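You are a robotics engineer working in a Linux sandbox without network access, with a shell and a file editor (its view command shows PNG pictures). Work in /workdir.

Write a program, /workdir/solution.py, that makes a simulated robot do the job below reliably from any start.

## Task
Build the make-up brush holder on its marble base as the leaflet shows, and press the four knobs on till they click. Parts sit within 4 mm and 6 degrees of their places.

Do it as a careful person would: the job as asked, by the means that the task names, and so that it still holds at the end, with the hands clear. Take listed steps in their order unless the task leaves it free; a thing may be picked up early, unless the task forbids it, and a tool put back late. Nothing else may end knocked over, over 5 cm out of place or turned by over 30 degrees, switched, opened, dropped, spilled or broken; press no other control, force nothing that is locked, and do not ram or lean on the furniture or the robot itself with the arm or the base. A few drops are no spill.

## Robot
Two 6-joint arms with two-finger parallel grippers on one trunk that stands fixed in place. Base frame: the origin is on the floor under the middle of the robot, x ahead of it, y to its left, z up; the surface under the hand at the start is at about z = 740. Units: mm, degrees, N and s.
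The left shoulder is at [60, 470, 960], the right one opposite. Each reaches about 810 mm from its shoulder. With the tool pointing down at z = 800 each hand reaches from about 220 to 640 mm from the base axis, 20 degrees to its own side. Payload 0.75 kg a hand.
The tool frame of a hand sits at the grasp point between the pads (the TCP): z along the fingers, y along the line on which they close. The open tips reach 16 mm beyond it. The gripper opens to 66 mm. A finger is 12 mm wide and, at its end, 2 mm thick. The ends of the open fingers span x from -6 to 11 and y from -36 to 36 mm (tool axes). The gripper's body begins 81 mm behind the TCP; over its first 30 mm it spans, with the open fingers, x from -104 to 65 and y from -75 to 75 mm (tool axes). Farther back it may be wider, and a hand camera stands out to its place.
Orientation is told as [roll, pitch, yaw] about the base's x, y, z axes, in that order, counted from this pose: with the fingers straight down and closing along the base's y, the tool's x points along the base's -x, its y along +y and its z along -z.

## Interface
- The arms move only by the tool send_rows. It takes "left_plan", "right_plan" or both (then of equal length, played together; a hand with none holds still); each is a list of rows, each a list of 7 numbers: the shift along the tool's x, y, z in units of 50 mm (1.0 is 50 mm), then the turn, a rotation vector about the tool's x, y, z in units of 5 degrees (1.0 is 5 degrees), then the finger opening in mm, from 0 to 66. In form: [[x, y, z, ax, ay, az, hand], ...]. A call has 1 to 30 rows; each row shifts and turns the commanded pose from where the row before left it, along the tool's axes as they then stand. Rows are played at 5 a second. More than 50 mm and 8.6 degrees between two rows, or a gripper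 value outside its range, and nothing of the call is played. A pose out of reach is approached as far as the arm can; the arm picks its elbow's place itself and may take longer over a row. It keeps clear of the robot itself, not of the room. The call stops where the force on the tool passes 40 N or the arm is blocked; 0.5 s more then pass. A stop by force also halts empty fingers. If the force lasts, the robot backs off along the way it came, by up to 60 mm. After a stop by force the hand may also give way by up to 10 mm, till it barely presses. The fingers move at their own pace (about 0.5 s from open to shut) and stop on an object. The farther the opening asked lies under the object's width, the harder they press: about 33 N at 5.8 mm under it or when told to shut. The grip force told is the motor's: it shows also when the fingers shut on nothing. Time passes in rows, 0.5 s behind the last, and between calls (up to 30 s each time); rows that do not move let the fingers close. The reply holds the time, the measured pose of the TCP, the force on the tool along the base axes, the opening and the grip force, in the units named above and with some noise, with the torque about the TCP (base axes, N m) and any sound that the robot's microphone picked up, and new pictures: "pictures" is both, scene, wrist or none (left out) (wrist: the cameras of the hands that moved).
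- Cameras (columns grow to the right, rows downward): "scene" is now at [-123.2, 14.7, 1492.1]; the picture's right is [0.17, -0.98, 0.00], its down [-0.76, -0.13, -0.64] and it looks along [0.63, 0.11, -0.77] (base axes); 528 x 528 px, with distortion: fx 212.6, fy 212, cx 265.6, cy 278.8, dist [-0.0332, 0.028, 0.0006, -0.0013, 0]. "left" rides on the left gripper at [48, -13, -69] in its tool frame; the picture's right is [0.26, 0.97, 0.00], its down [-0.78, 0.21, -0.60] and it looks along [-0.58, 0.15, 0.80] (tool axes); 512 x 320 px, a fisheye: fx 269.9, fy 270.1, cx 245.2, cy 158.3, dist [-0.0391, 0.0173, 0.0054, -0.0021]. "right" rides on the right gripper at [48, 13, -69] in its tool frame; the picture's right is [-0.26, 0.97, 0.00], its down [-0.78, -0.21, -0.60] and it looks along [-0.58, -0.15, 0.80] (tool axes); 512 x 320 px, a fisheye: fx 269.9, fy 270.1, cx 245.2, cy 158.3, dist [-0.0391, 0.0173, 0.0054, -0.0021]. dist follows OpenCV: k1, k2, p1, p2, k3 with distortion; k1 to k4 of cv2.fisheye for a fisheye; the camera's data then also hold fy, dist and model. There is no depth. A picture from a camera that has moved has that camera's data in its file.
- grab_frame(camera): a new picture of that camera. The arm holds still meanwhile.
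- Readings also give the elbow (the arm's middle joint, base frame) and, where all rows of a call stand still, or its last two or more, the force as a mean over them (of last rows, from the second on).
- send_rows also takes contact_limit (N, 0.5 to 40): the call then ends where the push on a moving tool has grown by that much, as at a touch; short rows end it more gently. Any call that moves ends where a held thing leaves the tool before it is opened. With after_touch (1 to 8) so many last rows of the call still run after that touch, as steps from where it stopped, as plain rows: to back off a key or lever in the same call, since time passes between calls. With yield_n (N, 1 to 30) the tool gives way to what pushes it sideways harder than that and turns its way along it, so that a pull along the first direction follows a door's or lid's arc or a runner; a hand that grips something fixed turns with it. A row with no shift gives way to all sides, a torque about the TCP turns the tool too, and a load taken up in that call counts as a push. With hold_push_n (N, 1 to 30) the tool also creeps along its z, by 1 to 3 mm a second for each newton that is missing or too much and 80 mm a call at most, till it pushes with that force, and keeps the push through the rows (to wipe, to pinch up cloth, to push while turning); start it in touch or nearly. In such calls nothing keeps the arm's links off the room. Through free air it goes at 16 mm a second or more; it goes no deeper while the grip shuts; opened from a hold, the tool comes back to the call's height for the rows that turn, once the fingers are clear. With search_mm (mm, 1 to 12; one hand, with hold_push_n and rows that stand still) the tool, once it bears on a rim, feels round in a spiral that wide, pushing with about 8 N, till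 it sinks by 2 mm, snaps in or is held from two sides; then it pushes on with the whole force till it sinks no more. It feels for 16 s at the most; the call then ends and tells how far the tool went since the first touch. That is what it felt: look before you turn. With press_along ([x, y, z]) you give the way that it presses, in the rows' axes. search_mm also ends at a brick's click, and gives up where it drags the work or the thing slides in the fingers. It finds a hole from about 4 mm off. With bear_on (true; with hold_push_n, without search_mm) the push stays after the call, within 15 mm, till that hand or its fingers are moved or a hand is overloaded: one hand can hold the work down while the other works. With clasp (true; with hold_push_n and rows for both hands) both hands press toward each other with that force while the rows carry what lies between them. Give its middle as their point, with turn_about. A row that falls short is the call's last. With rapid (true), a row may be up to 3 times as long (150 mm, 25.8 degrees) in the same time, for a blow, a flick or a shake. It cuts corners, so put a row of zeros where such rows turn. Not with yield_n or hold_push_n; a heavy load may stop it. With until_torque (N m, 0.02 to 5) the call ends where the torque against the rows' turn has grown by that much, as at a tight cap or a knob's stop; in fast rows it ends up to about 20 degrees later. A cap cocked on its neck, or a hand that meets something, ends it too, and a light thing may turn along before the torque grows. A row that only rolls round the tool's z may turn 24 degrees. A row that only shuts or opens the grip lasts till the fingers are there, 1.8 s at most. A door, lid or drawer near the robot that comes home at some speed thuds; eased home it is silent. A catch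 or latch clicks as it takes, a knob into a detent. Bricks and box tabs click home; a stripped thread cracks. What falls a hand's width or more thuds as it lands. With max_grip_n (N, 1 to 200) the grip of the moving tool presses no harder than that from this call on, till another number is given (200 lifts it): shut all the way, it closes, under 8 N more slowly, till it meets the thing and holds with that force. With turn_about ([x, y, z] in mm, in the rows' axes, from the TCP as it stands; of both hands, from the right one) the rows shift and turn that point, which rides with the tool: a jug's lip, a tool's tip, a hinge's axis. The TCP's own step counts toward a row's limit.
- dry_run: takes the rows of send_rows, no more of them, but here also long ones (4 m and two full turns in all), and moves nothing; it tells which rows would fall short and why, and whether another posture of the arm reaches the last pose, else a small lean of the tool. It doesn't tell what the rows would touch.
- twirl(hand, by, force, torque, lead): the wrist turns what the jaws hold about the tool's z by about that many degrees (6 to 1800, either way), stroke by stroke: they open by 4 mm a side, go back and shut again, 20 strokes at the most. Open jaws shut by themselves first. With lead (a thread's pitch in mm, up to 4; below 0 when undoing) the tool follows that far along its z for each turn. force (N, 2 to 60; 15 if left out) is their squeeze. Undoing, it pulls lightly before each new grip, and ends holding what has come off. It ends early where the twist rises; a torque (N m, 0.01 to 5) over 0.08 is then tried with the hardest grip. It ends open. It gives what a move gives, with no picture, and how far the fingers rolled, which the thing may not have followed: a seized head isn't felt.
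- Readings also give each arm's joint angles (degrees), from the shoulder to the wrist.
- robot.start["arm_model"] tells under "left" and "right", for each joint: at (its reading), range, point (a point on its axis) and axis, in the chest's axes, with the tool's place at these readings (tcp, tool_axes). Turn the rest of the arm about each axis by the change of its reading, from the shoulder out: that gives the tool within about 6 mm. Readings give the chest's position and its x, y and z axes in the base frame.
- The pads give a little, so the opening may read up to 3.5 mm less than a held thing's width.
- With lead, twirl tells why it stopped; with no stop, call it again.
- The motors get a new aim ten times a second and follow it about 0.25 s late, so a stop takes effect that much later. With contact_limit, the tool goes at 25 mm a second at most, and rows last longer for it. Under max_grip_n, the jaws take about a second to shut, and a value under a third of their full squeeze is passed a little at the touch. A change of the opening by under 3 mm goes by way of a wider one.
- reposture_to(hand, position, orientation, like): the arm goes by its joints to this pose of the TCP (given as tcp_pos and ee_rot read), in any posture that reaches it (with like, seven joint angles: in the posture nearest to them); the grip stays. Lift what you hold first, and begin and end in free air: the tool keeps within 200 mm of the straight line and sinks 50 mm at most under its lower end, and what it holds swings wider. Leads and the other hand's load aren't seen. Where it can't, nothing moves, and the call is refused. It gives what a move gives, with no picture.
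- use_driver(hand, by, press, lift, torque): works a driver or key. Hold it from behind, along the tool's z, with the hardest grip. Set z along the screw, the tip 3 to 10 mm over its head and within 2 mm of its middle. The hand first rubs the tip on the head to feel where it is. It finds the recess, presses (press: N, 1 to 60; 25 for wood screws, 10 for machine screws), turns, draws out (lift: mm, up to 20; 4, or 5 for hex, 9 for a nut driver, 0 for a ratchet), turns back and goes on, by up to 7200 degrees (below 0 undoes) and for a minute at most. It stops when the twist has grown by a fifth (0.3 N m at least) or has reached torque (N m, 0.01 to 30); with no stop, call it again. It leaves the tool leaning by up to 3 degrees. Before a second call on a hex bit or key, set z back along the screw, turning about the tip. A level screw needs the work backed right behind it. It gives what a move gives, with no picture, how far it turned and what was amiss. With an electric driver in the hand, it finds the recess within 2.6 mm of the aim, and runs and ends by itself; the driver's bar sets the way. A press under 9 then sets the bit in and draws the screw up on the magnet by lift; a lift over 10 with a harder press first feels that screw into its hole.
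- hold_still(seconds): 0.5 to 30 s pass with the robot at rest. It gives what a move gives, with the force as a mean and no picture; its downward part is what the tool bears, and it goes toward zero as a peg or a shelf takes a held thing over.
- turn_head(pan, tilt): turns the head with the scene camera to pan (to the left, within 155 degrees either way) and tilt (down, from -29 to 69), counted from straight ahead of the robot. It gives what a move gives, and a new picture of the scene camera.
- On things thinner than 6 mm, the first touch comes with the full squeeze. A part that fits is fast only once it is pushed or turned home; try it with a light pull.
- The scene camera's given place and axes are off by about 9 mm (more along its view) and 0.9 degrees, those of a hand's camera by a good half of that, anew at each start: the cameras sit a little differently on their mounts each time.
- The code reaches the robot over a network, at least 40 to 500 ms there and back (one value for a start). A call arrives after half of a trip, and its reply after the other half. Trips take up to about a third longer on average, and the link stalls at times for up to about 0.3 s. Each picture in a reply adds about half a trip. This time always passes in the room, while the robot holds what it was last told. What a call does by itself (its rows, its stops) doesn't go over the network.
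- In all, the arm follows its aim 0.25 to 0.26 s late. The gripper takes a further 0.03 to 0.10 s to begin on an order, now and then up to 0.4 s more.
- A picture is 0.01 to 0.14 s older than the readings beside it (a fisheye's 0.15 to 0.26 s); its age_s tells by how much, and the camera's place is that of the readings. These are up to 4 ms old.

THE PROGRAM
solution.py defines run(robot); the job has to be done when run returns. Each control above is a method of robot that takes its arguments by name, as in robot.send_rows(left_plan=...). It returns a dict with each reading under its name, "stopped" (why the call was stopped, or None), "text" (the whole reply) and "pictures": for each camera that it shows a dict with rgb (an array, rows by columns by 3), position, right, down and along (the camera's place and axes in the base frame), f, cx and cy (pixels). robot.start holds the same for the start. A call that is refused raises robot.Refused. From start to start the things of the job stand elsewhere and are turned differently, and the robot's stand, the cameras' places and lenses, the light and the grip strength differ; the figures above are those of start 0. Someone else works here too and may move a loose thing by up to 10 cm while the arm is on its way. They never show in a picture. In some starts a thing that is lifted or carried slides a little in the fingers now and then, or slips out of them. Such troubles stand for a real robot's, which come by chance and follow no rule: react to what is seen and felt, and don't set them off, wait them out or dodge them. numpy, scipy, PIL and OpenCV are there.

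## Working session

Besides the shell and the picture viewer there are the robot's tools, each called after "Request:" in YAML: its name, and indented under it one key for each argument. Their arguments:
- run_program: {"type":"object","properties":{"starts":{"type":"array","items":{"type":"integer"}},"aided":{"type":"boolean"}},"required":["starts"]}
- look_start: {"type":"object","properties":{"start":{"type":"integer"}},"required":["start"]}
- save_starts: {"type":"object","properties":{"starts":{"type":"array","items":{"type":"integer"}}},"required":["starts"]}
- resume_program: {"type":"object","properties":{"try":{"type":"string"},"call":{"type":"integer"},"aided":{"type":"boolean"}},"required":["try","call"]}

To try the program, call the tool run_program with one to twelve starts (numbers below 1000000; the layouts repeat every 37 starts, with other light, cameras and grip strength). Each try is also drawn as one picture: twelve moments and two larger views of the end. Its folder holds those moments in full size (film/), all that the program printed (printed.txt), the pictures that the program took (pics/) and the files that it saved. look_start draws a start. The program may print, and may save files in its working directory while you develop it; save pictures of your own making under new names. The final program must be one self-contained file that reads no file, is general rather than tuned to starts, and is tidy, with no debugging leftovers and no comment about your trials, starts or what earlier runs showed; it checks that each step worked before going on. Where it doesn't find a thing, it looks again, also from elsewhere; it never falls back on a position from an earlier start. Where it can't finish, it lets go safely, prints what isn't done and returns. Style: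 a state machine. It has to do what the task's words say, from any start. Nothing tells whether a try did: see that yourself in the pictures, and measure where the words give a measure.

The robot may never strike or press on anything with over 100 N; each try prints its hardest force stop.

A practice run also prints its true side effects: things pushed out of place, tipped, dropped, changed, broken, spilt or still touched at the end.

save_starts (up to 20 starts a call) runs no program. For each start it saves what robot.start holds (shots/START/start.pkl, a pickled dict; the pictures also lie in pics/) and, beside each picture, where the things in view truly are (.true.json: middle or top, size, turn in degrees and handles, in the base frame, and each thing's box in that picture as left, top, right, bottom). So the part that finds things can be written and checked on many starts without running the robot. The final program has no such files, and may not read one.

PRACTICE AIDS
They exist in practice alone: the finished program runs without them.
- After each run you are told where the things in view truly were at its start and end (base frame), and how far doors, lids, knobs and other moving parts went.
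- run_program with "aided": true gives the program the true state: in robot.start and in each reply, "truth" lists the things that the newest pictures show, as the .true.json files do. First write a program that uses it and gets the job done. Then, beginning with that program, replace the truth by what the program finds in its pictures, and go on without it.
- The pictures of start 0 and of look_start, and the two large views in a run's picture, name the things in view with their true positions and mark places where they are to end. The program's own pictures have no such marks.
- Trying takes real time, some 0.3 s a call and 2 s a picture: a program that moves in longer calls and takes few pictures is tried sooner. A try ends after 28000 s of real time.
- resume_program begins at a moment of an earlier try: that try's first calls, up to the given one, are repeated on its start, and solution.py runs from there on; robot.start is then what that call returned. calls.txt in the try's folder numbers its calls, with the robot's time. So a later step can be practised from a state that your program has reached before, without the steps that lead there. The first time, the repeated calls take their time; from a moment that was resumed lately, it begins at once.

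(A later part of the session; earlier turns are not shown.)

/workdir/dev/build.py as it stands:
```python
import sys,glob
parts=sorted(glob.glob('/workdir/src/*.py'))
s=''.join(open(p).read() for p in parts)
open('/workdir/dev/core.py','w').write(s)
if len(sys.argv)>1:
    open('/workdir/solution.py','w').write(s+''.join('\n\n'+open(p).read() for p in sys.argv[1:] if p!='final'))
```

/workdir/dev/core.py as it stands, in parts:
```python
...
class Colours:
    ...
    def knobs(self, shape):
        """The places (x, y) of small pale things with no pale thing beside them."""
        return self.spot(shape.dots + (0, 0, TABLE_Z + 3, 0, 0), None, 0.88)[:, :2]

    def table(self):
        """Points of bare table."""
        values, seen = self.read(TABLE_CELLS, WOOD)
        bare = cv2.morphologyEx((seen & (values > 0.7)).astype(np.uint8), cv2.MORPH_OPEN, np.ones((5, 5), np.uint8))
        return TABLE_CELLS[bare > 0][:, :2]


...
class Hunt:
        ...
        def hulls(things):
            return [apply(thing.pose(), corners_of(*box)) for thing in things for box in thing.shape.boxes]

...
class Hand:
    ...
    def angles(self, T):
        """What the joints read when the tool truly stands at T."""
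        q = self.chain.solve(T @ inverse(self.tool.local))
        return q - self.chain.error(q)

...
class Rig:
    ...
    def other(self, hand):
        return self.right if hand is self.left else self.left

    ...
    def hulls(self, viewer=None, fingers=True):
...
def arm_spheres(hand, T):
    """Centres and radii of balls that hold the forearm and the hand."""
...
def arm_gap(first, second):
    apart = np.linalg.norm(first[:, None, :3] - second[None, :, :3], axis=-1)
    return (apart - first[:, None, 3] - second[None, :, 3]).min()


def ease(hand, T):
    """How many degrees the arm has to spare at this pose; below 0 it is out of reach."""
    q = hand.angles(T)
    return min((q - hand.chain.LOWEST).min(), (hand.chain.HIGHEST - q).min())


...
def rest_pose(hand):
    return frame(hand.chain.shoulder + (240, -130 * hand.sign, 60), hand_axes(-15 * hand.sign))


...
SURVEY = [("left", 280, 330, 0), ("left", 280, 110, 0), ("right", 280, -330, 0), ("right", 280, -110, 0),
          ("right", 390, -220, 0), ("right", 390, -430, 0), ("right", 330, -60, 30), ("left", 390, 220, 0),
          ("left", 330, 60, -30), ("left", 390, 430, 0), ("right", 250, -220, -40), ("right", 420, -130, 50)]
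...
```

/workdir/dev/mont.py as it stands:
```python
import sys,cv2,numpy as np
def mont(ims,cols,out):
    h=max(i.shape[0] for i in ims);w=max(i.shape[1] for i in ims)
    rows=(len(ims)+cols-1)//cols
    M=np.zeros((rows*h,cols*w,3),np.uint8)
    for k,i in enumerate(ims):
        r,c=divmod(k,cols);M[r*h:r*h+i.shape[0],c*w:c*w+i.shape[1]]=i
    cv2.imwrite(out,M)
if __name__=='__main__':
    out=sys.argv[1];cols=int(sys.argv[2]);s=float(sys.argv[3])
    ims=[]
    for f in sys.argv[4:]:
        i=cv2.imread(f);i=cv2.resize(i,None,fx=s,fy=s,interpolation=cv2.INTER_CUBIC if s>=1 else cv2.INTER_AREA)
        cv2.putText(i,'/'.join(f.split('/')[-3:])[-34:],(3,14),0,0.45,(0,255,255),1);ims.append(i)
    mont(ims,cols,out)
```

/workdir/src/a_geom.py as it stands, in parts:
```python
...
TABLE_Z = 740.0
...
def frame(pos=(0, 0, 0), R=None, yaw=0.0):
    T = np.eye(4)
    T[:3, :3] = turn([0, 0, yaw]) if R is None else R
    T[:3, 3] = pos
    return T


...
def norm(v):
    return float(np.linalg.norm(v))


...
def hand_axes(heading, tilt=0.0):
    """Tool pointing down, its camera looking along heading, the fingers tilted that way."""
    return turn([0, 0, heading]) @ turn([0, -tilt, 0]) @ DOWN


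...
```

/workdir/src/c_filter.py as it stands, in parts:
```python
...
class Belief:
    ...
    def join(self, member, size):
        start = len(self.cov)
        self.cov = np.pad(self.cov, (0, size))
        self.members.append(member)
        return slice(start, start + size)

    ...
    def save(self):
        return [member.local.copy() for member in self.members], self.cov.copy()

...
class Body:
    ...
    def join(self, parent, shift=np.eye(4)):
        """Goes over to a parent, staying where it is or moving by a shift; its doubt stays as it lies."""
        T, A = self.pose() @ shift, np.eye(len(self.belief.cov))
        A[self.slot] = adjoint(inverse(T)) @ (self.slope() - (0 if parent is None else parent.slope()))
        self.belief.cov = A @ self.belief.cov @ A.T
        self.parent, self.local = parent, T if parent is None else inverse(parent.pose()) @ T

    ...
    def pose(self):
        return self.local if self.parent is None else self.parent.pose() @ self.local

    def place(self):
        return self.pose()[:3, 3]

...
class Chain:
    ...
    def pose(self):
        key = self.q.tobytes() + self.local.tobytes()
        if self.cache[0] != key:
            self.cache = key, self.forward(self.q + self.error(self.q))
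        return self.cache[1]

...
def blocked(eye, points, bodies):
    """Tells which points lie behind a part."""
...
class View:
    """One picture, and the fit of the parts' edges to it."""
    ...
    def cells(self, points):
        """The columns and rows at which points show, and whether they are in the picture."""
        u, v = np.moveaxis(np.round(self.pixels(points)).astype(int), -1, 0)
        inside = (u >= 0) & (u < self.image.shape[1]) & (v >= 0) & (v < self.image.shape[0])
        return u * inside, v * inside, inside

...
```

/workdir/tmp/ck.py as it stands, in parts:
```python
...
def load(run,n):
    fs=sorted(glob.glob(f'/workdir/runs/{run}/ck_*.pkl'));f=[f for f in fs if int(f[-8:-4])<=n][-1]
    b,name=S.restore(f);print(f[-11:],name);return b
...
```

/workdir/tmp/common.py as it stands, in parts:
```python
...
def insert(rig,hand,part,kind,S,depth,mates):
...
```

```bash
cd /workdir && sed -n '/^def guess/,$p' src/c_filter.py; grep -n "def knob_shape" -A28 src/b_shapes.py; grep -n "DECK" -B1 -A3 src/b_shapes.py; grep -n "BODY_HULLS =" -A12 src/b_shapes.py
```

```text
def guess(body, doubt, about=None, shift=np.eye(4)):
    """A function that moves the body by the shift and makes its pose less certain."""
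    def make():
        body.join(body.parent, shift)
        body.loosen(doubt, about)

    return make


def confirm(views, body, guesses, need=0.3, enough=0.52, bias=0.07):
    """Fits a body under one guess after another until it matches well enough, and keeps the best.

    The first guess is favoured by the bias. Gives the number of the guess kept, counted from 1,
    False if the body is not there, and None if it is hidden. Each view notes how much of it has matched.
    """
    belief = body.belief
    start, most, chosen = belief.save(), -np.inf, False
    for number, make in enumerate(guesses, 1):
        belief.restore(start)
        make()
        fitted = [view for view in views if view.fit([body], need if number == 1 else max(need, 0.4))]
        total = sum(view.exposed for view in views)
        matches = [view.support * view.exposed * (view in fitted) for view in views]
        quality = (sum(matches) - 0.3 * sum(view.exposed for view in fitted)) / (total + 4)
        if number == 1:
            best, exposed = (belief.save(), matches), max(view.exposed for view in views)
        if fitted and quality > most + (bias if chosen == 1 else 0.01):
            best, most, chosen = (belief.save(), matches), quality, number
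        if exposed < 3 or sum(matches) > enough * total:
            break
    belief.restore(best[0])
    for view, matched in zip(views, best[1]):
        view.matched = matched
    return chosen or (False if exposed > 5 else None)
207:def knob_shape():
208-    """Origin in the middle of the foot: a cylinder with a cap on it."""
209-    s = Shape(OFF_PEARL)
210-    r, neck = KNOB_RADIUS, KNOB_HEIGHT - KNOB_RADIUS
211-    dome = [(r * np.cos(a * RAD), neck + r * np.sin(a * RAD), a) for a in range(3, 90, 4)]
212-    s.profile = np.array([(r, z, 0) for z in np.linspace(2.5, neck - 1, 3)] + dome)
213-    for angle in range(0, 360, 20):
214-        out, along = turn([0, 0, angle])[:, :2].T
215-        for radius, z, first, second, crease, worth in ((r - 1, 0, unit(out - UP), -UP, DARKER, 0.3),
216-                                                        (r, 1, out, unit(out - UP), ANY, 0.15),
217-                                                        (r, 10.8, unit(out + 0.3 * UP), out, DARKER, 0.25)):
218-            middle = radius * out + z * UP
219-            s.edge(middle - along, middle + along, first, second, crease, worth=worth)
220-    s.ring((0, 0), 3.0, 0, facing=-1, hole=True, count=8, worth=5.0, crease=DARKER, rim=DARKER)
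221-    s.box((-6, -6, 0), (6, 6, 10))
222-    s.box((-3, -3, 0), (3, 3, 16))
223-    s.paint(np.r_[square(3.5, 11, (0,)), [(0, 0, 15)]], PALE, 1.0)
224-    s.paint(np.r_[square(19, 9, (0,)), square(14, 9, (14,))], PALE, -1.5)
225-    return s
226-
227-
228-def block_shape(*boxes):
229-    """An obstacle that is never fitted."""
230-    s = Shape(ANY)
231-    s.boxes = list(boxes)
232-    return s
233-
234-
235-def leaflet_shape():
244-
245:DECK = block_shape(((-300, -620, 800), (188, 620, 835)))  # the plate that the arms stand on
246-RACK = block_shape(((-75, -27, 0), (75, 223, 10)), ((-31, -17, 0), (-17, 217, 29)), ((17, -17, 0), (31, 217, 29)))
247-BOARD = block_shape(((-172, -125, 0), (28, 125, 9)), ((-15, -112, 0), (15, 112, 22)),
248-                    ((-162, 20, 0), (-38, 30, 21)), ((-162, 80, 0), (-38, 90, 21)))
260:BODY_HULLS = ([(x, y, z) for x in (-22, 22) for y in (-75, 75) for z in (-81, -110)],
261-              [(x, y, z) for x in (-30, 30) for y in (-32, 32) for z in (-81, -230)],
262-              [(x, y, z) for x in (-106, -30) for y in (-26, 26) for z in (-81, -140)],
263-              [(x, y, z) for x in (22, 68) for y in (-28, 28) for z in (-58, -100)])
264-
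265-
266-def finger_hulls(width):
267-    return [(np.array(h) + (0, width / 2, 0)) * (1, side, 1) for h in FINGER_HULLS for side in (-1, 1)]
268-
269-
270-def fingers_shape(width):
271-    s = Shape(OFF_BLACK)
272-    for side in (-1, 1):
```

```bash
cd /workdir && grep -n "^\[4[3-9][0-9]\|^\[50[0-9]" -A1 runs/027_start32/log.txt | grep -v "^--" | cut -c1-240 | sed -n '22,90p'; python - <<'E'
import sys;sys.path.insert(0,'dev')
from mont import mont
import cv2
mont([cv2.imread(f'runs/027_start32/v{n}.jpg') for n in (157,158,160,161)],2,'tmp/m.png')
E
```

```text
359:[452 730s] == place_base
360:[452 730s] == fetch
361:[452 730s] pick knob right [ 426.  -246.9  748.4] lean 90 tilt 46
362-       v143 knob  r:0.57/9 r:0.40/6 r:0.42/9 r!0.36/10 r!0.27/12 r!0.32/13; knob  r:0.54/9 r!0.37/5 r!0.39/9 r!0.32/9 r!0.24/13 r!0.29/16;
363:[462 748s] == carry
364-       v145 marbl  l:0.63/5 r!0.00/0; knob  r:0.41/6 l:0.60/5 r!0.39/6 l:0.61/6 r!0.40/7 l:0.60/5; top  l:0.65/30 r:0.65/31;
365:[466 756s] look [ 0.9 -2.4 22.1  0.4  1.7 -1. ] [0.6 0.5 0.3] [ 0.1 -0.1  0.8 -0.1  0.   0.3]
366:[466 756s] == seat knob 0
367:[467 758s] hover [ 0.8 -1.  13.2 -0.1  0.3  0. ]
368-       v147 marbl  l:0.65/5 r!0.00/0; knob  r:0.38/6 l:0.66/5 r:0.43/6 l:0.65/5; top  l:0.66/30 r:0.64/35;
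369:[468 759s] look [ 1.3 -0.9 12.7 -0.1 -0.3  0. ] [0.6 0.5 0.3] [-0.  -0.1  0.8 -0.2  0.   0.3]
370:[470 761s] hover [ 0.6 -0.1 12.5  0.2 -0.  -0.1]
371:[471 764s] press [ 0.9  0.5  5.8  0.4 -0.1 -0.1]
372:[472 765s] HEARD snap STOP None
373:[472 765s] press [ 1.3  1.   1.7  0.5 -0.3  0. ]
374-       v149 marbl  l:0.60/5 r!0.00/0; knob  r:0.43/6 l:0.70/6; top  l:0.63/28 r:0.67/34;
375:[473 766s] look [ 1.1  1.1  1.6  0.4 -0.2 -0.2] [0.6 0.5 0.3] [ 0.1  0.9  0.9 -0.3  0.   0.6]
376:[473 766s] == release knob 1
377:[476 771s] == check
378-       v151 marbl  l:0.67/5 r!0.00/0; knob  l:0.66/9 r:0.55/9;
380:[478 774s] == survey
381:[481 781s] note_knobs
382:[484 785s] note_knobs
383:[489 793s] note_knobs
384:[492 797s] note_knobs [ 533. -175.]
385:[492 797s] == place_base
386:[492 797s] == fetch
387:[492 797s] pick knob right [ 533.2 -174.8  740. ] lean 0 tilt 15
388-       v157 knob  r:0.61/8 r!0.36/11 r!0.31/12 r!0.28/10 r!0.14/9 r!0.27/9; knob #7 r:0.55/9 r!0.24/14 r!0.25/16 r!0.27/11 r!0.24/9 r!0.36/9;
389:[497 805s] TROUBLE Gone('the knob is not where it should be')
390:[497 805s] == recover
391:[500 809s] note_knobs [ 534. -176.]
392:[500 809s] == survey
393:[500 809s] == place_base
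394:[500 809s] == fetch
395:[500 809s] pick knob right [ 533.6 -176.2  740. ] lean 0 tilt 15
396-       v160 knob  r:0.65/7 r:0.42/11 r!0.34/12 r!0.30/10 r!0.21/9 r!0.36/8; knob #7 r:0.50/9 r!0.24/14 r!0.24/16 r!0.25/11 r!0.21/9 r!0.39/9;
397:[505 816s] TROUBLE Gone('the knob is not where it should be')
398:[505 816s] == recover
399:[508 820s] note_knobs
400:[508 820s] == survey
401-[511 822s] note_knobs
```

View /workdir/tmp/m.png

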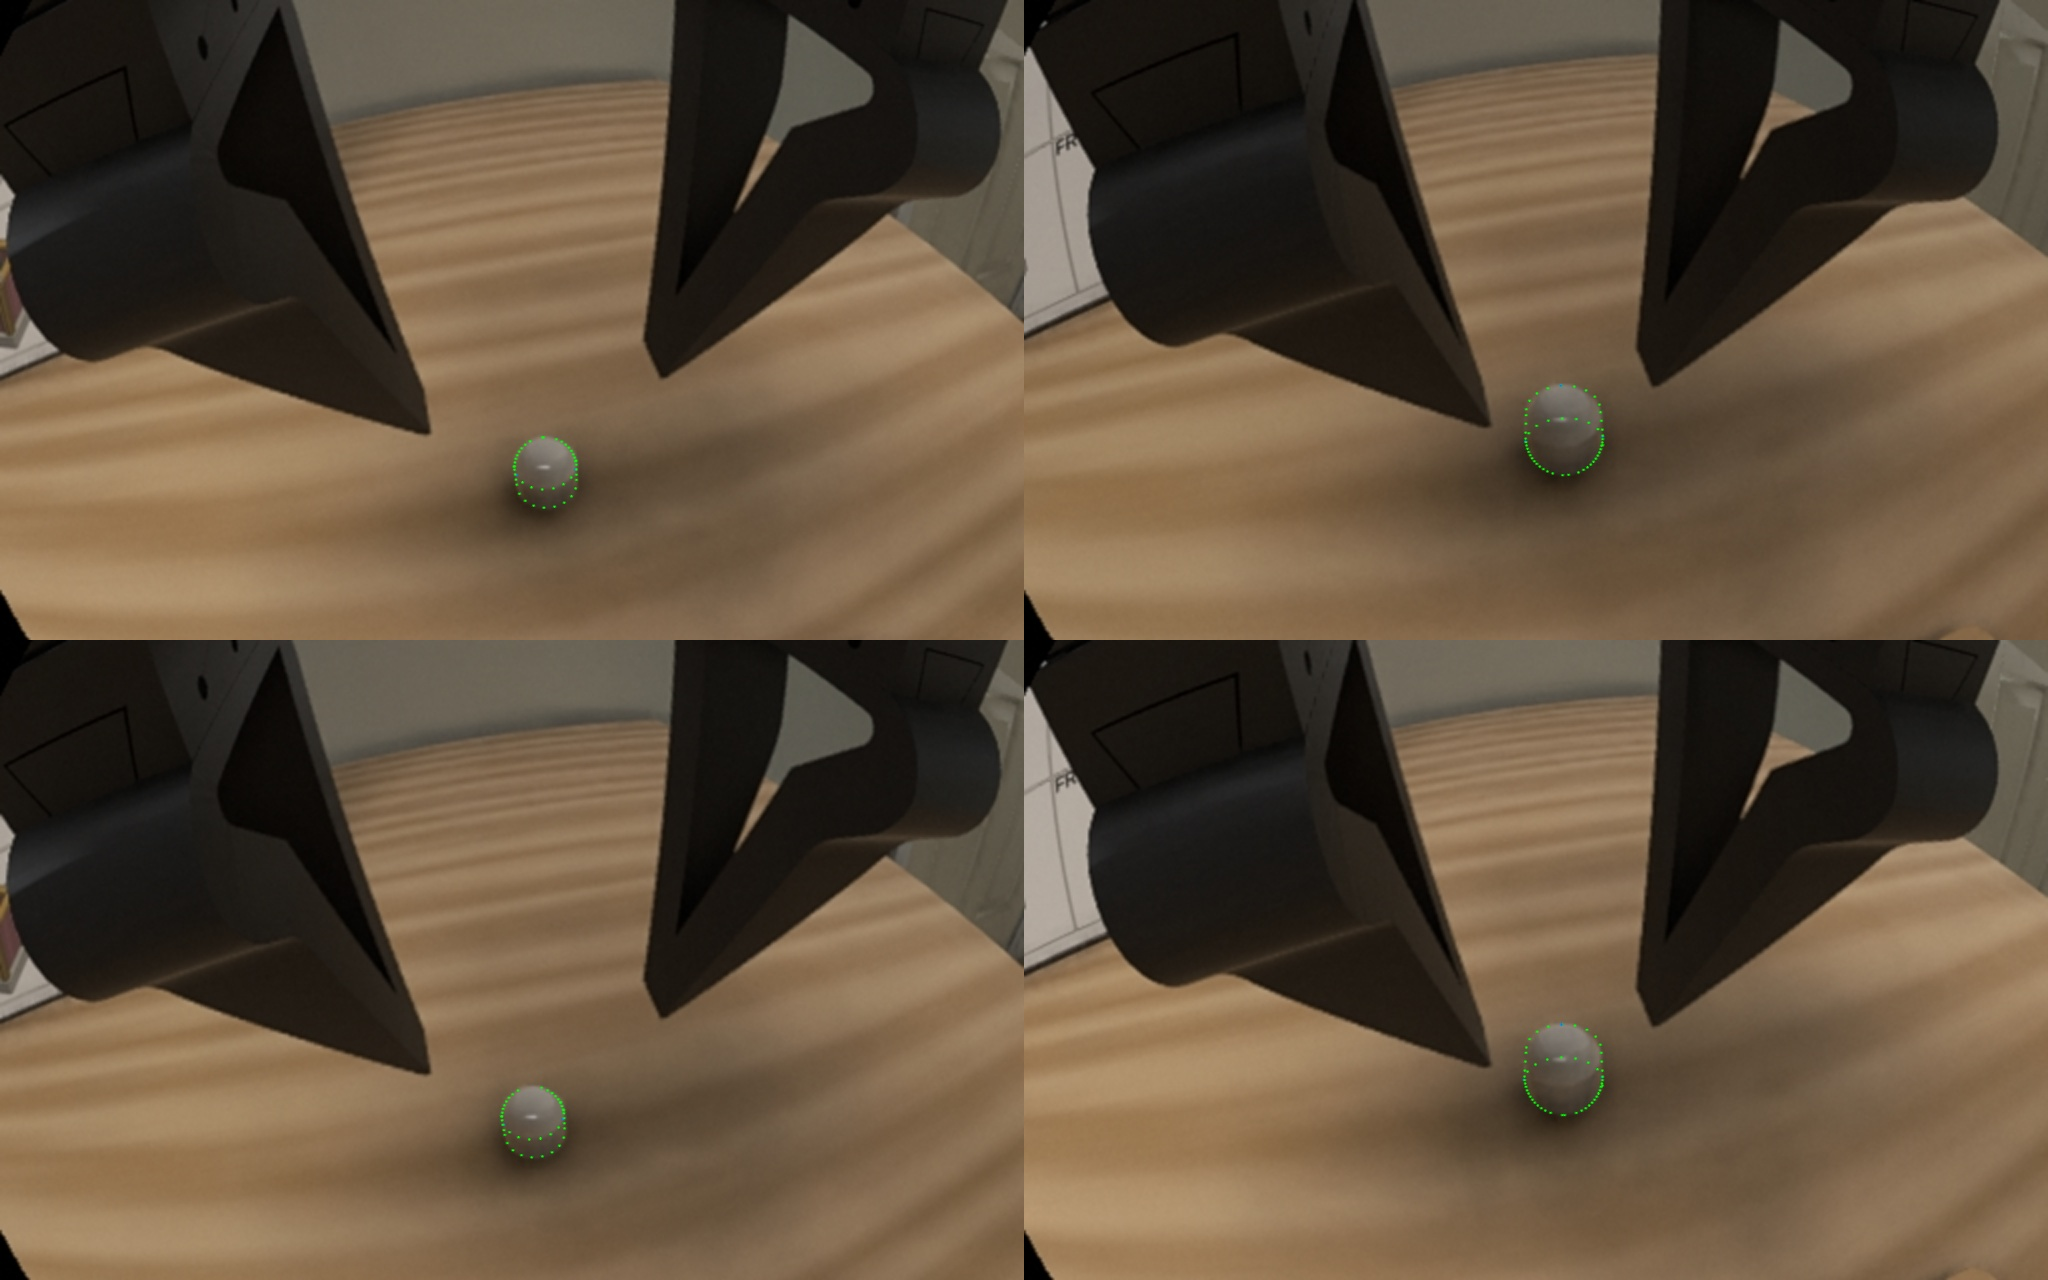

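```bash
cd /workdir && grep -n "note_knobs\|pick knob\|TROUBLE\|restage\|slide_base\|study" runs/027_start36/log.txt | cut -c1-170 | head -60; grep -n "^\[51[0-9]\|^\[52[0-9]" -A1 runs/027_start36/log.txt | cut -c1-200 | head -30; ls runs/027_start36/v*.jpg | wc -l; grep -n "TROUBLE\|study\|restage\|pick knob" runs/027_start32/log.txt | cut -c1-170 | head -20
```

```text
7:[11 13s] note_knobs [353.  37.]
10:[14 17s] note_knobs [350.  31.] [330. -98.]
13:[23 27s] note_knobs [350.  24.] [ 330. -104.]
15:[26 31s] note_knobs [348.  32.] [ 326. -101.] [ 614. -107.]
17:[26 31s] pick knob right [348.   31.8 740. ] lean 0 tilt 15
19:[43 56s] restage knob [263.6 -70.6 740. ] 0
24:[59 86s] note_knobs [264. -71.] [330. -97.] [620. -97.]
25:[59 86s] slide_base left goal [360.  40.] -8
314:[419 644s] pick knob right [619.7 -96.9 740. ] lean 0 tilt 32
337:[453 696s] pick knob right [263.6 -70.6 740. ] lean 0 tilt 25
367:[486 755s] pick knob right [329.6 -96.9 740. ] lean 0 tilt 15
387:[516 798s] note_knobs
388:[519 802s] note_knobs
389:[522 807s] note_knobs
390:[525 810s] note_knobs
391:[528 814s] note_knobs
392:[531 817s] note_knobs
393:[534 822s] note_knobs
394:[537 826s] note_knobs
395:[540 829s] note_knobs
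396:[543 834s] note_knobs
397:[546 839s] note_knobs
398:[549 845s] note_knobs
399:[549 845s] TROUBLE Trouble('a part was not found')
402:[552 848s] note_knobs
403:[555 851s] note_knobs
404:[558 855s] note_knobs
405:[561 859s] note_knobs
406:[564 862s] note_knobs
407:[567 866s] note_knobs
408:[570 871s] note_knobs
409:[573 874s] note_knobs
410:[576 878s] note_knobs
411:[579 883s] note_knobs
412:[582 888s] note_knobs
413:[585 894s] note_knobs
414:[585 894s] TROUBLE Trouble('a part was not found')
417:[588 896s] note_knobs
418:[591 900s] note_knobs
419:[594 904s] note_knobs
420:[597 908s] note_knobs
421:[600 911s] note_knobs
422:[603 914s] note_knobs
423:[606 920s] note_knobs
424:[609 923s] note_knobs
425:[612 926s] note_knobs
426:[615 931s] note_knobs
427:[618 936s] note_knobs
428:[621 942s] note_knobs
429:[621 942s] TROUBLE Trouble('a part was not found')
432:[624 944s] note_knobs
433:[627 948s] note_knobs
434:[630 952s] note_knobs
435:[633 956s] note_knobs
436:[636 959s] note_knobs
437:[639 963s] note_knobs
438:[642 968s] note_knobs
439:[645 971s] note_knobs
440:[648 974s] note_knobs
441:[651 979s] note_knobs
383:[511 791s] == check
384-       v151 marbl  l:0.78/18 r!0.00/0; knob  l:0.64/8 r:0.72/7;
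--
386:[513 794s] == survey
387:[516 798s] note_knobs
388:[519 802s] note_knobs
389:[522 807s] note_knobs
390:[525 810s] note_knobs
391:[528 814s] note_knobs
392-[531 817s] note_knobs
245
307:[386 611s] pick knob right [543.4 -37.4 740. ] lean 0 tilt 32
329:[413 656s] pick knob right [ 313.7 -356.5  740. ] lean 0 tilt 32
351:[439 699s] pick knob right [ 420.5 -251.   740. ] lean 0 tilt 15
353:[442 706s] TROUBLE Toppled('the knob may lie on its side')
355:[442 706s] == study
357:[452 730s] study True [ 425.5 -254.9  748.4] lean 90 -94
361:[452 730s] pick knob right [ 426.  -246.9  748.4] lean 90 tilt 46
387:[492 797s] pick knob right [ 533.2 -174.8  740. ] lean 0 tilt 15
389:[497 805s] TROUBLE Gone('the knob is not where it should be')
395:[500 809s] pick knob right [ 533.6 -176.2  740. ] lean 0 tilt 15
397:[505 816s] TROUBLE Gone('the knob is not where it should be')
413:[544 870s] TROUBLE Trouble('a part was not found')
429:[583 923s] TROUBLE Trouble('a part was not found')
445:[622 977s] TROUBLE Trouble('a part was not found')
461:[661 1030s] TROUBLE Trouble('a part was not found')
477:[700 1083s] TROUBLE Trouble('a part was not found')
490:[729 1119s] TROUBLE Trouble('the left arm was stopped: stopped in row 7 (right hand): the force on the tool passed its limit at 40 N (the readings are from after the 
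```

```bash
cd /workdir && python - <<'E'
import sys;sys.path.insert(0,'dev')
from mont import mont
import cv2
mont([cv2.resize(cv2.imread(f'runs/027_start36/v{n:03d}.jpg'),None,fx=.62,fy=.62,interpolation=cv2.INTER_AREA) for n in (1,3,154,156,157,159,161,163,164)],3,'tmp/m.png')
E
```

```text
(no output)
```

View /workdir/tmp/m.png

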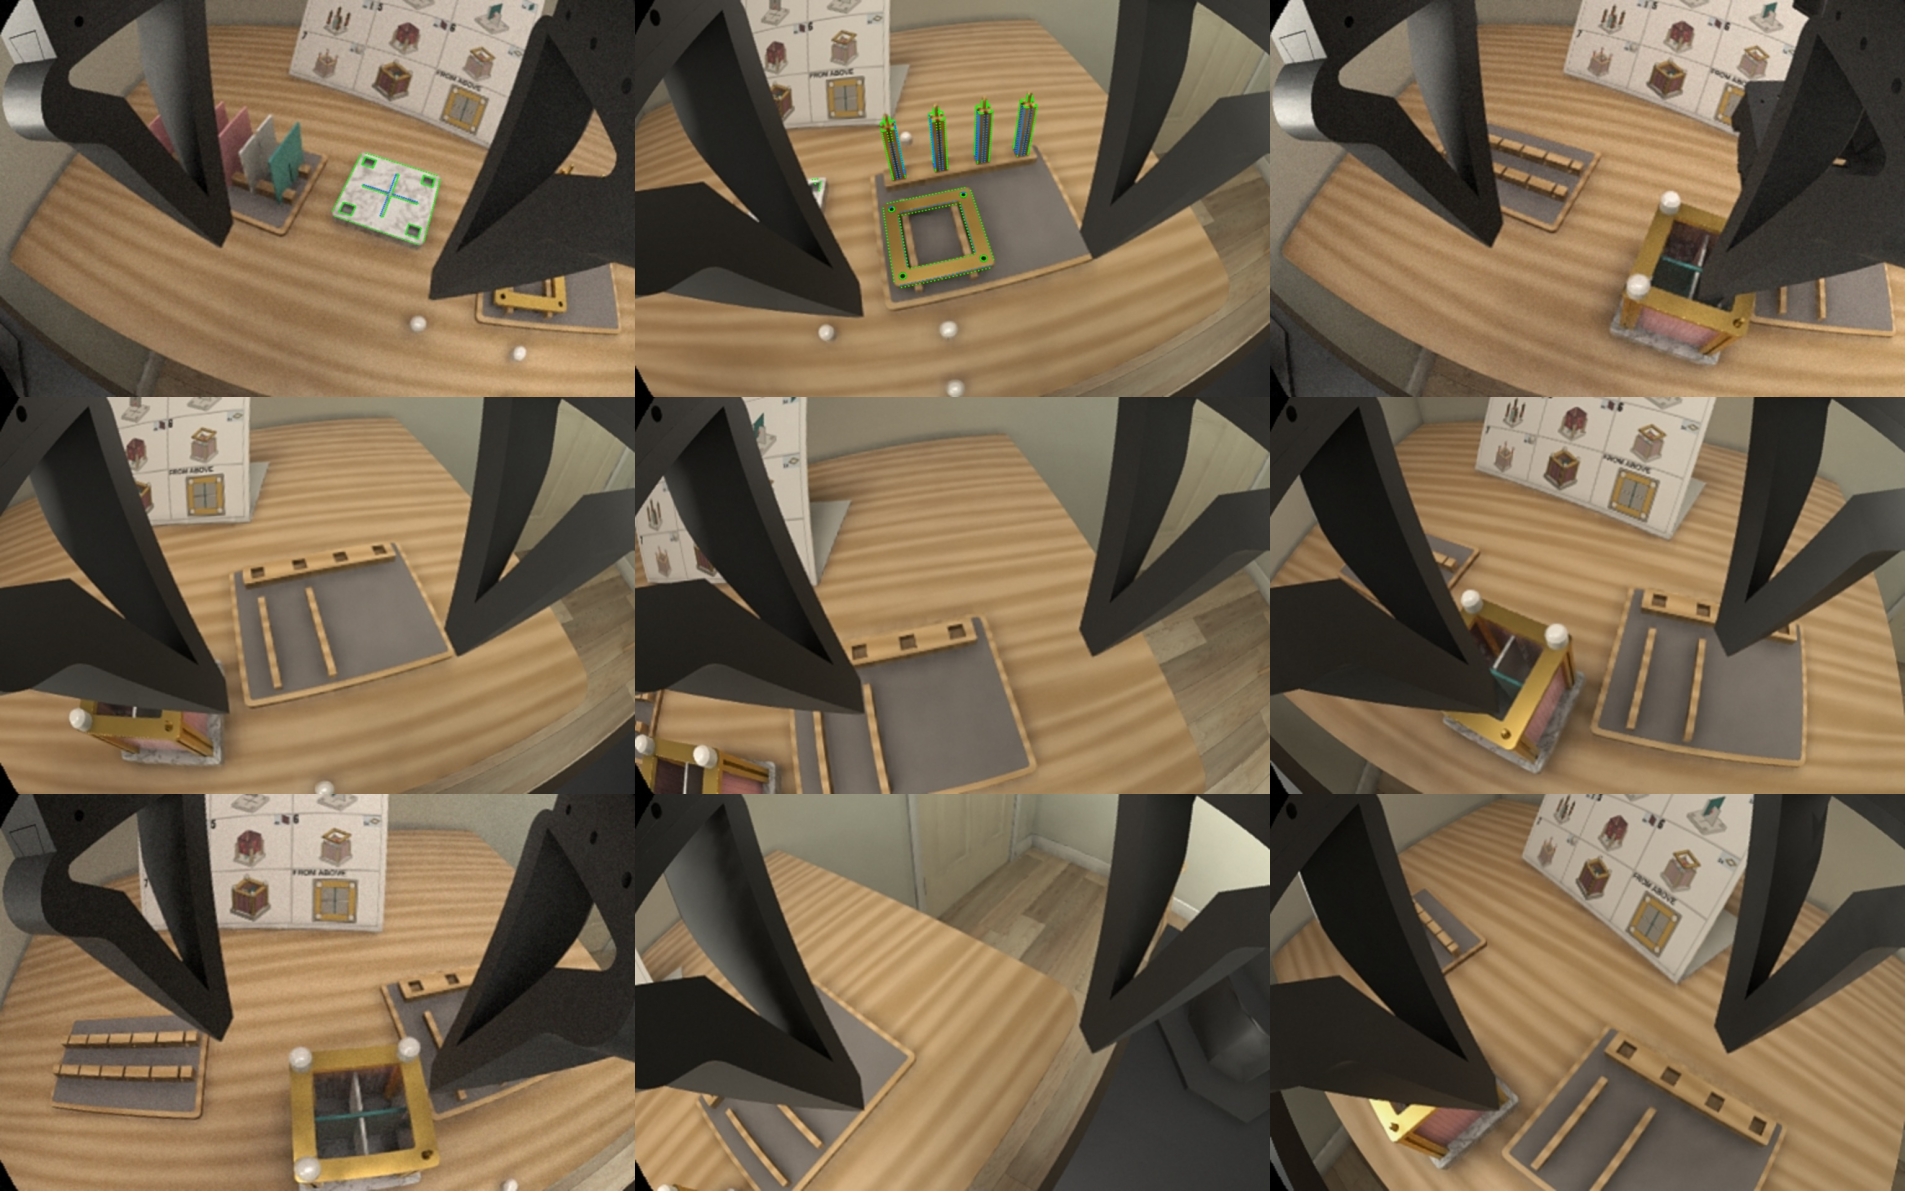

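```bash
cd /workdir && ls shots | tr '\n' ' '; python - <<'E'
import json,glob,os,numpy as np
K={}
for d in sorted(glob.glob('shots/*'),key=lambda s:int(s.split('/')[1])):
    ks={}
    for f in glob.glob(d+'/pics/*.true.json'):
        J=json.load(open(f))
        items=J if isinstance(J,list) else J.get('things',J)
        for it in items:
            if 'knob' in it.get('name',''):ks[tuple(np.round(it.get('middle',it.get('top'))[:2]))]=it
    K[d]=ks
print(list(K.values())[0])
P=np.array([p for k in K.values() for p in k]);print(len(K),len(P));print(np.percentile(P,[0,2,10,50,90,98,100],axis=0).T)
print(np.unique([str(np.round(it['size'])) for k in K.values() for it in k.values()],return_counts=True))
np.save('tmp/knobs.npy',P)
E
grep -n "def hand_axes" -A6 src/*.py; sed -n '/^class View/,/def edges/p' src/c_filter.py
```

```text
0 1 10 11 12 13 14 15 16 17 18 19 2 3 4 5 6 7 8 9 src/a_geom.py:107:def hand_axes(heading, tilt=0.0):
src/a_geom.py-108-    """Tool pointing down, its camera looking along heading, the fingers tilted that way."""
src/a_geom.py-109-    return turn([0, 0, heading]) @ turn([0, -tilt, 0]) @ DOWN
src/a_geom.py-110-
src/a_geom.py-111-
src/a_geom.py-112-def read_pose(reply, side):
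src/a_geom.py-113-    R = Rotation.from_euler("xyz", reply[side + "_ee_rot"], degrees=True).as_matrix()
class View:
    """One picture, and the fit of the parts' edges to it."""

    PIXEL_SIGMA, FAR = 0.4, 5000.0

    def __init__(self, pic, camera, bodies, hulls):
        self.pic, self.camera, self.bodies, self.belief = pic, camera, bodies, camera.belief
        self.image = cv2.GaussianBlur(pic["rgb"].astype(np.float32), (0, 0), 0.6)
        self.rng = np.random.default_rng(0)
        depth = np.where(cv2.blur(pic["rgb"].max(-1), (3, 3)) < 7, 0, self.depth_of(hulls))
        self.depth = cv2.erode(depth, np.ones((7, 7), np.uint8), borderValue=0)
        self.hidden = (self.depth < self.FAR).astype(np.uint8)
        self.support = self.exposed = self.matched = 0.0

    def pixels(self, points):
        return project(self.pic, apply(inverse(self.camera.pose()), points))

    def cells(self, points):
        """The columns and rows at which points show, and whether they are in the picture."""
        u, v = np.moveaxis(np.round(self.pixels(points)).astype(int), -1, 0)
        inside = (u >= 0) & (u < self.image.shape[1]) & (v >= 0) & (v < self.image.shape[0])
        return u * inside, v * inside, inside

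    def depth_of(self, hulls):
        """For each pixel, how far away the nearest of the convex pieces is."""
        rows, columns = self.image.shape[:2]
        lines = rays(self.pic, np.dstack(np.meshgrid(np.arange(0.5, columns, 2), np.arange(0.5, rows, 2))))
        depth, into = np.full(len(lines), self.FAR, np.float32), inverse(self.camera.pose())
        for hull in hulls:
            points = apply(into, hull)
            middle = points.mean(0)
            radius = np.linalg.norm(points - middle, axis=1).max()
            near = np.flatnonzero(np.linalg.norm(np.cross(lines, middle), axis=1) < radius)
            planes = np.unique(ConvexHull(points).equations.round(5), axis=0)
            slant = planes[:, :3] @ lines[near].T + 1e-12
            hit = -planes[:, 3:] / slant
            enter, leave = np.where(slant < 0, hit, 0).max(0), np.where(slant > 0, hit, self.FAR).min(0)
            depth[near] = np.minimum(depth[near], np.where(enter < leave, enter, self.FAR))
        return cv2.resize(depth.reshape(rows // 2, -1), (columns, rows), interpolation=cv2.INTER_NEAREST)

    def edges(self, bodies):Traceback (most recent call last):
  File "<stdin>", line 9, in <module>
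TypeError: 'NoneType' object is not subscriptable
```

```bash
cd /workdir && python - <<'E'
import json,glob,os,numpy as np
J=json.load(open(glob.glob('shots/0/pics/*scene*.true.json')[0]));items=J if isinstance(J,list) else J.get('things',J)
print([it for it in items if 'knob' in it['name'] or 'table' in it['name']][:2]);print({it['name'] for it in items})
K={}
for d in sorted(glob.glob('shots/*'),key=lambda s:int(s.split('/')[1])):
    ks={}
    for f in glob.glob(d+'/pics/*.true.json'):
        J=json.load(open(f))
        items=J if isinstance(J,list) else J.get('things',J)
        for it in items:
            if 'knob' in it.get('name',''):
                p=[v for k,v in it.items() if 'middle' in k or 'cent' in k or k=='top'][0]
                ks[tuple(np.round(p))]=it
    K[d]=ks
P=np.array([p for k in K.values() for p in k]);print(len(K),len(P));print(np.percentile(P,[0,2,10,50,90,98,100],axis=0).T)
print(P[np.argsort(P[:,0])][:12].tolist())
np.save('tmp/knobs.npy',P)
E
```

```text
[{'name': 'pearl knob', 'centre': [681.0, -201.0, 749.0], 'size': [18.0, 18.0, 18.0], 'yaw': -51.0, 'tilt': 0, 'foot_top_z': [740.0, 758.0]}, {'name': 'pearl knob', 'centre': [498.0, -310.0, 749.0], 'size': [18.0, 18.0, 18.0], 'yaw': 68.0, 'tilt': 0, 'foot_top_z': [740.0, 758.0]}]
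{'top frame', 'marble base', 'white divider', 'pearl knob', 'grooved post', 'pink pane', 'teal divider'}
20 71
[[ 263.   277.   294.   480.   616.   677.8  683. ]
 [-446.  -406.2 -311.  -165.    74.   107.4  125. ]
 [ 749.   749.   749.   749.   758.   758.   758. ]]
[[263.0, 30.0, 749.0], [275.0, -149.0, 749.0], [280.0, -234.0, 758.0], [280.0, 105.0, 749.0], [283.0, -135.0, 749.0], [291.0, -311.0, 749.0], [292.0, -223.0, 758.0], [294.0, 109.0, 749.0], [294.0, 86.0, 749.0], [294.0, 63.0, 749.0], [296.0, -209.0, 749.0], [304.0, -336.0, 749.0]]
```

```bash
cd /workdir && python dev/build.py tmp/dbg.py && cat > tmp/t50.py <<'E'
from ck import *
b=load('027_start36',30);rig=b.rig
pics={h.side:json.load(open(sorted(glob.glob(f'/workdir/runs/027_start36/pics/*_{h.side}.json'))[1])) for h in rig.hands}
for p in pics.values():p['rgb']=np.full((320,512,3),100,np.uint8)
X,Y=np.meshgrid(np.arange(220,721,20),np.arange(460,-521,-20),indexing='ij');P=np.stack([X,Y,X*0+749.],-1)
def cover(side,x,y,heading,tilt=0,z=280):
    h=getattr(rig,side);T=frame((x,y,TABLE_Z+z),hand_axes(heading,tilt));h.chain.q=h.angles(T);h.width=66
    o=rig.other(h);o.chain.q=o.angles(rest_pose(o))
    v=View(pics[side],h.camera,[],rig.hulls(h))
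    ok=np.ones(X.shape,bool)
    for d in ((12,0,0),(-12,0,0),(0,12,0),(0,-12,0)):
        u,w,ins=v.cells(P+d);ok&=ins&(v.hidden[w,u]==0)
    ok&=~blocked(h.camera.place(),P.reshape(-1,3),[t for t in rig.things if t.name=='deck']).reshape(X.shape)
    ok&=np.linalg.norm(P-h.camera.place(),axis=-1)<560
    return ok,ease(h,T),arm_gap(arm_spheres(h,T),arm_spheres(o,o.pose()))
def show(L):
    C=0
    for s in L:
        c,e,g=cover(*s);C=C+c;print(s,c.sum(),round(e),round(g),end=' | ')
    print()
    for x,r in list(zip(X[:,0],C))[::-1]:print(x,''.join('.' if k==0 else str(min(k,9)) for k in r))
    print('   ',''.join('|' if y%100==0 else ' ' for y in Y[0]))
if __name__=='__main__':
    show(SURVEY[:4]);show(SURVEY)
    print(b.table.round()[::2].tolist())
E
cd tmp && python t50.py
```

```text
ck_0026.pkl place_base
('left', 280, 330, 0) 339 39 500 | ('left', 280, 110, 0) 467 34 280 | ('right', 280, -330, 0) 401 38 500 | ('right', 280, -110, 0) 504 33 280 | 
720 ..................................................
700 ..................................................
680 ........................11111111...11111111.......
660 ...1111111111.111111122211111111222211111111111...
640 1111111111222211111112222111111122222211111111111.
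620 11111111222222111111122221111111222222221111111111
600 11111112222221111111112211111111122222222211111111
580 11111222222221111111112211111111122222222221111111
560 11111122222221111111112211111111122222222221111111
540 11111112222211111111111111111111112222222211111111
520 11111112222211111111111111111111112222222211111111
500 11111111222211111111111111111111112222222111111111
480 1111111112211111111111..11111111111222221111111111
460 1111111112211111111111..11111111111222211111111111
440 1111111111211111111111.11221111111223311111111111.
420 1111111111.11111111121111221111222223311111111111.
400 111111122211111112333211122122222222321111111111..
380 222221122222222322333322234222222222321111111111..
360 22222223333333333344333334433332222232111111122211
340 22222223333333333344444444433333333333222222222222
320 22222223333333333344444444433333333333222222222222
300 22222223333333333344444444433333333333222222222222
280 2222222222211111111111.....11111111111222222222222
260 22222211111111111.............11111111111222222222
240 22211111111111...................11111111111222222
220 211111111111........................11111111111222
       |    |    |    |    |    |    |    |    |    | 
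('left', 280, 330, 0) 339 39 500 | ('left', 280, 110, 0) 467 34 280 | ('right', 280, -330, 0) 401 38 500 | ('right', 280, -110, 0) 504 33 280 | ('right', 390, -220, 0) 416 34 401 | ('right', 390, -430, 0) 248 38 608 | ('right', 330, -60, 30) 512 24 237 | ('left', 390, 220, 0) 385 35 401 | ('left', 330, 60, -30) 523 23 237 | ('left', 390, 430, 0) 208 39 608 | ('right', 250, -220, -40) 343 38 401 | ('right', 420, -130, 50) 455 22 312 | 
720 11222222211111112232232222233222111113333333331111
700 22222222111111122343333333333221111112333333332211
680 22222222111111223443333344445432111233444443333221
660 12233333222222444544455544445542333433344444444211
640 22333332223335444544455554445543433444345444444321
620 22333343333355444444455554444553444444455555444222
600 22233444433554444344556644444554355444456765543222
580 22224544444554444345556644444454455544467776544322
560 22234444445554443345666654444445455444566776543322
540 22333434445544443466665555445555544445666765433332
520 23333434444444554456665556655545534455666654443333
500 23333433444545565655566777766555435555555544444333
480 44333433455455566567776677776666454545554544444333
460 44444444455455556666775788887666554556544554443444
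440 44444444445455555566664789987766545577555555554443
420 44444444443445555556765678977776555577555555554443
400 44444445543333333455543335545654444465455555554433
380 55544334444444343344454456644444334565444444454433
360 44444445554444444455455667744554434455444444454444
340 33333334333334444455577777655555444444334444444444
320 33333223333333333356777776644445554444333344444444
300 33322223333333344456666755544444555555433333444444
280 33222222222122222233321..1122222233333444433334444
260 2222221112222222322111......1122233333333433333333
240 222111222222221221111.........11123333333322322222
220 211112222222112111111..........1111233333222111222
       |    |    |    |    |    |    |    |    |    | 
[[798.0, 592.0], [230.0, -184.0], [238.0, -480.0], [318.0, -504.0], [798.0, -488.0]]
```

```bash
cd /workdir && grep -n "pop" -B12 -A14 runs/027_start130/log.txt | cut -c1-220; grep -n "HEARD.*STOP stopped" runs/02[4-7]_*/log.txt | cut -c1-260
```

```text
333-[441 665s] HEARD snap STOP None
334-[441 665s] press [ 0.9  0.1  1.7 -0.  -0.2 -0.1]
335-       v127 marbl  l:0.78/12 r!0.00/0; knob  r:0.48/7 l:0.57/5; top  l:0.63/25 r:0.57/18;
336-[442 665s] look [ 1.   0.4  1.3 -0.1 -0.3 -0.1] [0.5 0.4 0.3] [ 1.1 -0.7  0.8  0.  -0.   0.4]
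337-[442 665s] == release knob 1
338-[445 670s] == check
339-       v129 marbl  l:0.80/12 r!0.00/0; knob  l:0.56/8 r:0.67/9;
340-   left at [ 0.7  0.4  1.   0.  -0.   0. ]
341-[447 672s] == survey
342-[447 672s] == place_base
343-[447 672s] == fetch
344-[447 672s] pick knob left [442.4  40.6 740. ] lean 0 tilt 25
345:[457 690s] HEARD pop STOP stopped in row 5 (left hand): the force on the tool passed its limit at 40 N (the readings are from after the stop); the commanded pose is now the measured one
346-       v131 knob  l:0.61/9 l!0.27/11 l!0.26/9 l!0.25/8 l!0.32/9 l!0.35/9; knob  l:0.54/9 l!0.19/16 l!0.25/9 l!0.24/9 l!0.30/9 l!0.28/9;
347-[457 690s] TROUBLE Trouble('the left arm was stopped: stopped in row 5 (left hand): the force on the tool passed its limit at 40 N (the readings are from after the stop); the commanded pose is now the measured one')
348-[457 690s] == recover
349-[463 698s] note_knobs [443.  43.] [ 329. -271.] [ 528. -295.]
350-[463 698s] == survey
351-[463 698s] == place_base
352-[463 698s] == fetch
353-[463 698s] pick knob left [442.8  42.6 740. ] lean 0 tilt 32
354-       v134 knob  l:0.59/8 l!0.28/9 l!0.26/8 l!0.28/9 l!0.33/8 l!0.32/9; knob  l:0.51/9 l!0.26/9 l!0.18/9 l!0.21/10 l!0.23/8 l!0.27/9;
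355-[475 720s] == carry
356-       v136 marbl  r:0.71/18 l!0.00/0; knob  l:0.46/7 r:0.71/4; top  r:0.53/31 l:0.65/29;
357-[478 723s] look [ 1.8  2.  19.7  0.6 -0.3  0.3] [0.3 0.5 0.3] [ 1.   0.1  0.5 -0.  -0.   0.6]
358-[478 723s] == seat knob 0
359-[479 724s] hover [ 0.1  1.2 11.8  0.  -0.2  0. ]
runs/024_start50/log.txt:16:[25 27s] HEARD None STOP stopped in row 1 (left hand): the force on the tool passed its limit at 40 N (the readings are from after the stop); the commanded pose is now the measured one
runs/024_start50/log.txt:24:[40 48s] HEARD None STOP stopped in row 1 (left hand): the force on the tool passed its limit at 40 N (the readings are from after the stop); the commanded pose is now the measured one
runs/024_start85/log.txt:300:[382 555s] HEARD None STOP stopped in row 1 (right hand): the held thing left the tool; the commanded pose is now the measured one
runs/025_start93/log.txt:120:[169 296s] HEARD None STOP stopped in row 8 (right hand): the held thing left the tool; the commanded pose is now the measured one
runs/027_start130/log.txt:345:[457 690s] HEARD pop STOP stopped in row 5 (left hand): the force on the tool passed its limit at 40 N (the readings are from after the stop); the commanded pose is now the measured one
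runs/027_start32/log.txt:489:[729 1119s] HEARD None STOP stopped in row 7 (right hand): the force on the tool passed its limit at 40 N (the readings are from after the stop) (hand on the other arm); the commanded pose is now the measured one
runs/027_start36/log.txt:500:[791 1166s] HEARD None STOP stopped in row 7 (right hand): the force on the tool passed its limit at 40 N (the readings are from after the stop) (hand on the other arm); the commanded pose is now the measured one
```

```bash
cd /workdir && grep -n "FINGER_HULLS =" -A9 src/b_shapes.py; grep -n "def frame_shape" -A22 src/b_shapes.py | grep -n "box"; grep -n "def post_shape" -A30 src/b_shapes.py | grep "box"; sed -n '/^class Chain/,/^class View/p' src/c_filter.py
```

```text
255:FINGER_HULLS = ([(7, 0, 16), (-1, 0, 16), (9, 2.2, 16), (-1, 2.2, 16), (19, 5, -38), (20, 25, -38),
256-                 (-20, 5, -38), (-20, 25, -38)],
257-                [(x, y, z) for y in (5, 29) for x, z in ((19, -38), (26, -45), (28, -53), (24, -60), (20, -62),
258-                                                         (-26, -62), (-20, -38))],
259-                [(x, y, z) for x in (-26, 20) for y in (6, 32) for z in (-60, -85)])
260-BODY_HULLS = ([(x, y, z) for x in (-22, 22) for y in (-75, 75) for z in (-81, -110)],
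261-              [(x, y, z) for x in (-30, 30) for y in (-32, 32) for z in (-81, -230)],
262-              [(x, y, z) for x in (-106, -30) for y in (-26, 26) for z in (-81, -140)],
263-              [(x, y, z) for x in (22, 68) for y in (-28, 28) for z in (-58, -100)])
264-
11:201-        s.box((*low, 0), (*high, h))
185-    s.box((-a, -a, 0), (a, a, top))
186-    s.box((-2, -2, top), (2, 2, POST_HEIGHT))
class Chain:
    """An arm's kinematics; its state holds the joints' offsets and how they give under weight."""

    UPPER, FOREARM, HAND = np.array([59.6, 0.0, 300.0]), 300.0, 199.7
    LOWEST = np.array([-120, -60, 35, -130, 14, -168])
    HIGHEST = np.array([120, 68.5, 165, 130, 120, 168])
    ERRORS = [0, 0, 0, 0, 0, 0, 0.02, -0.1, -0.2, -0.2]
    ERROR_SIGMAS = [1.1, 0.9, 0.9, 2.6, 1.8, 2.6, 0.05, 0.12, 0.3, 0.5]

    def __init__(self, belief, shoulder):
        self.belief, self.slot, self.shoulder = belief, belief.join(self, 10), shoulder
        self.local = np.array(self.ERRORS)
        belief.forget(self.slot, self.ERROR_SIGMAS)
        self.q, self.cache = np.zeros(6), (None, None)

    def walk(self, q):
        """The tool's pose, and the joints' points and axes, at angles q."""
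        waist = turn([0, 0, q[0]])
        fore = waist @ turn([0, q[1] + q[2], 0])
        rolled = fore @ turn([0, 0, q[3]])
        R = rolled @ turn([0, q[4], 0]) @ turn([0, 0, q[5]])
        elbow = self.shoulder + waist @ turn([0, q[1], 0]) @ self.UPPER
        wrist = elbow + self.FOREARM * fore[:, 2]
        points = np.array([self.shoulder, self.shoulder, elbow, wrist, wrist, wrist])
        axes = np.array([UP, waist[:, 1], waist[:, 1], fore[:, 2], rolled[:, 1], R[:, 2]])
        return frame(wrist + self.HAND * R[:, 2], R), points, axes

    def forward(self, q):
        return self.walk(q)[0]

    def solve(self, T):
        """The angles that give pose T with the elbow up; a stretched arm if it is too far."""
        x, y, h = T[:3, 3] - self.HAND * T[:3, 2] - self.shoulder
        a, b, r = norm(self.UPPER), self.FOREARM, np.hypot(x, y)
        crook = np.arctan2(self.UPPER[0], self.UPPER[2])
        bend = np.arccos(np.clip((r * r + h * h - a * a - b * b) / (2 * a * b), -1, 1))
        lift = np.arctan2(r, h) - np.arctan2(b * np.sin(bend), a + b * np.cos(bend))
        q = np.degrees([np.arctan2(y, x), lift - crook, bend + crook])
        M = (turn([0, 0, q[0]]) @ turn([0, q[1] + q[2], 0])).T @ T[:3, :3]
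        wrist = [np.arctan2(M[1, 2], M[0, 2]), np.arccos(np.clip(M[2, 2], -1, 1)), np.arctan2(M[2, 1], -M[2, 0])]
        return np.r_[q, np.degrees(wrist)]

    def jacobian(self, q, point):
        _, points, axes = self.walk(q)
        return np.r_[np.cross(axes, point - points).T * RAD, axes.T]

    def loads(self, q):
        """The rough torques of the arm's weight on the four joints that bear it."""
        T, points, axes = self.walk(q)
        arms = np.array([points[2], points[3], apply(T, (-8, 0, -110))]) - points[1:5, None]
        masses = np.array([(0.55, 0.6, 0.85), (0, 0.6, 0.85), (0, 0, 0.85), (0, 0, 0.85)])
        moment = (arms * masses[..., None]).sum(1)
        return (moment[:, 0] * axes[1:5, 1] - moment[:, 1] * axes[1:5, 0]) * 0.00981

    def error(self, q):
        """True angles less read angles."""
        return self.local[:6] + np.r_[0, self.local[6:] * self.loads(q), 0]

    def loosen(self):
        """Gives up some of what has been learnt of the joints' offsets."""
        self.belief.cov[self.slot, self.slot] += np.diag(np.square(0.45 * np.array(self.ERROR_SIGMAS)))

    def correct(self, change):
        self.local = self.local + change

    def pose(self):
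        key = self.q.tobytes() + self.local.tobytes()
        if self.cache[0] != key:
            self.cache = key, self.forward(self.q + self.error(self.q))
        return self.cache[1]

    def slope(self):
        J = self.jacobian(self.q + self.error(self.q), np.zeros(3))
        A = np.zeros((6, len(self.belief.cov)))
        A[:, self.slot] = np.c_[J, J[:, 1:5] * self.loads(self.q)]
        return A


def blocked(eye, points, bodies):
    """Tells which points lie behind a part."""
    result = np.zeros(len(points), bool)
    for body in bodies if len(points) else ():
        into = inverse(body.pose())
        origin = apply(into, eye)
        ray = apply(into, points) - origin + 1e-9
        boxes = np.reshape(body.shape.boxes, (-1, 2, 3))
        a, b = (boxes[:, None, 0] + 0.2 - origin) / ray, (boxes[:, None, 1] - 0.2 - origin) / ray
        enter, leave = np.minimum(a, b).max(-1), np.maximum(a, b).min(-1)
        result |= ((enter < leave) & (enter < 1) & (leave > 0)).any(0)
    return result


class View:
```

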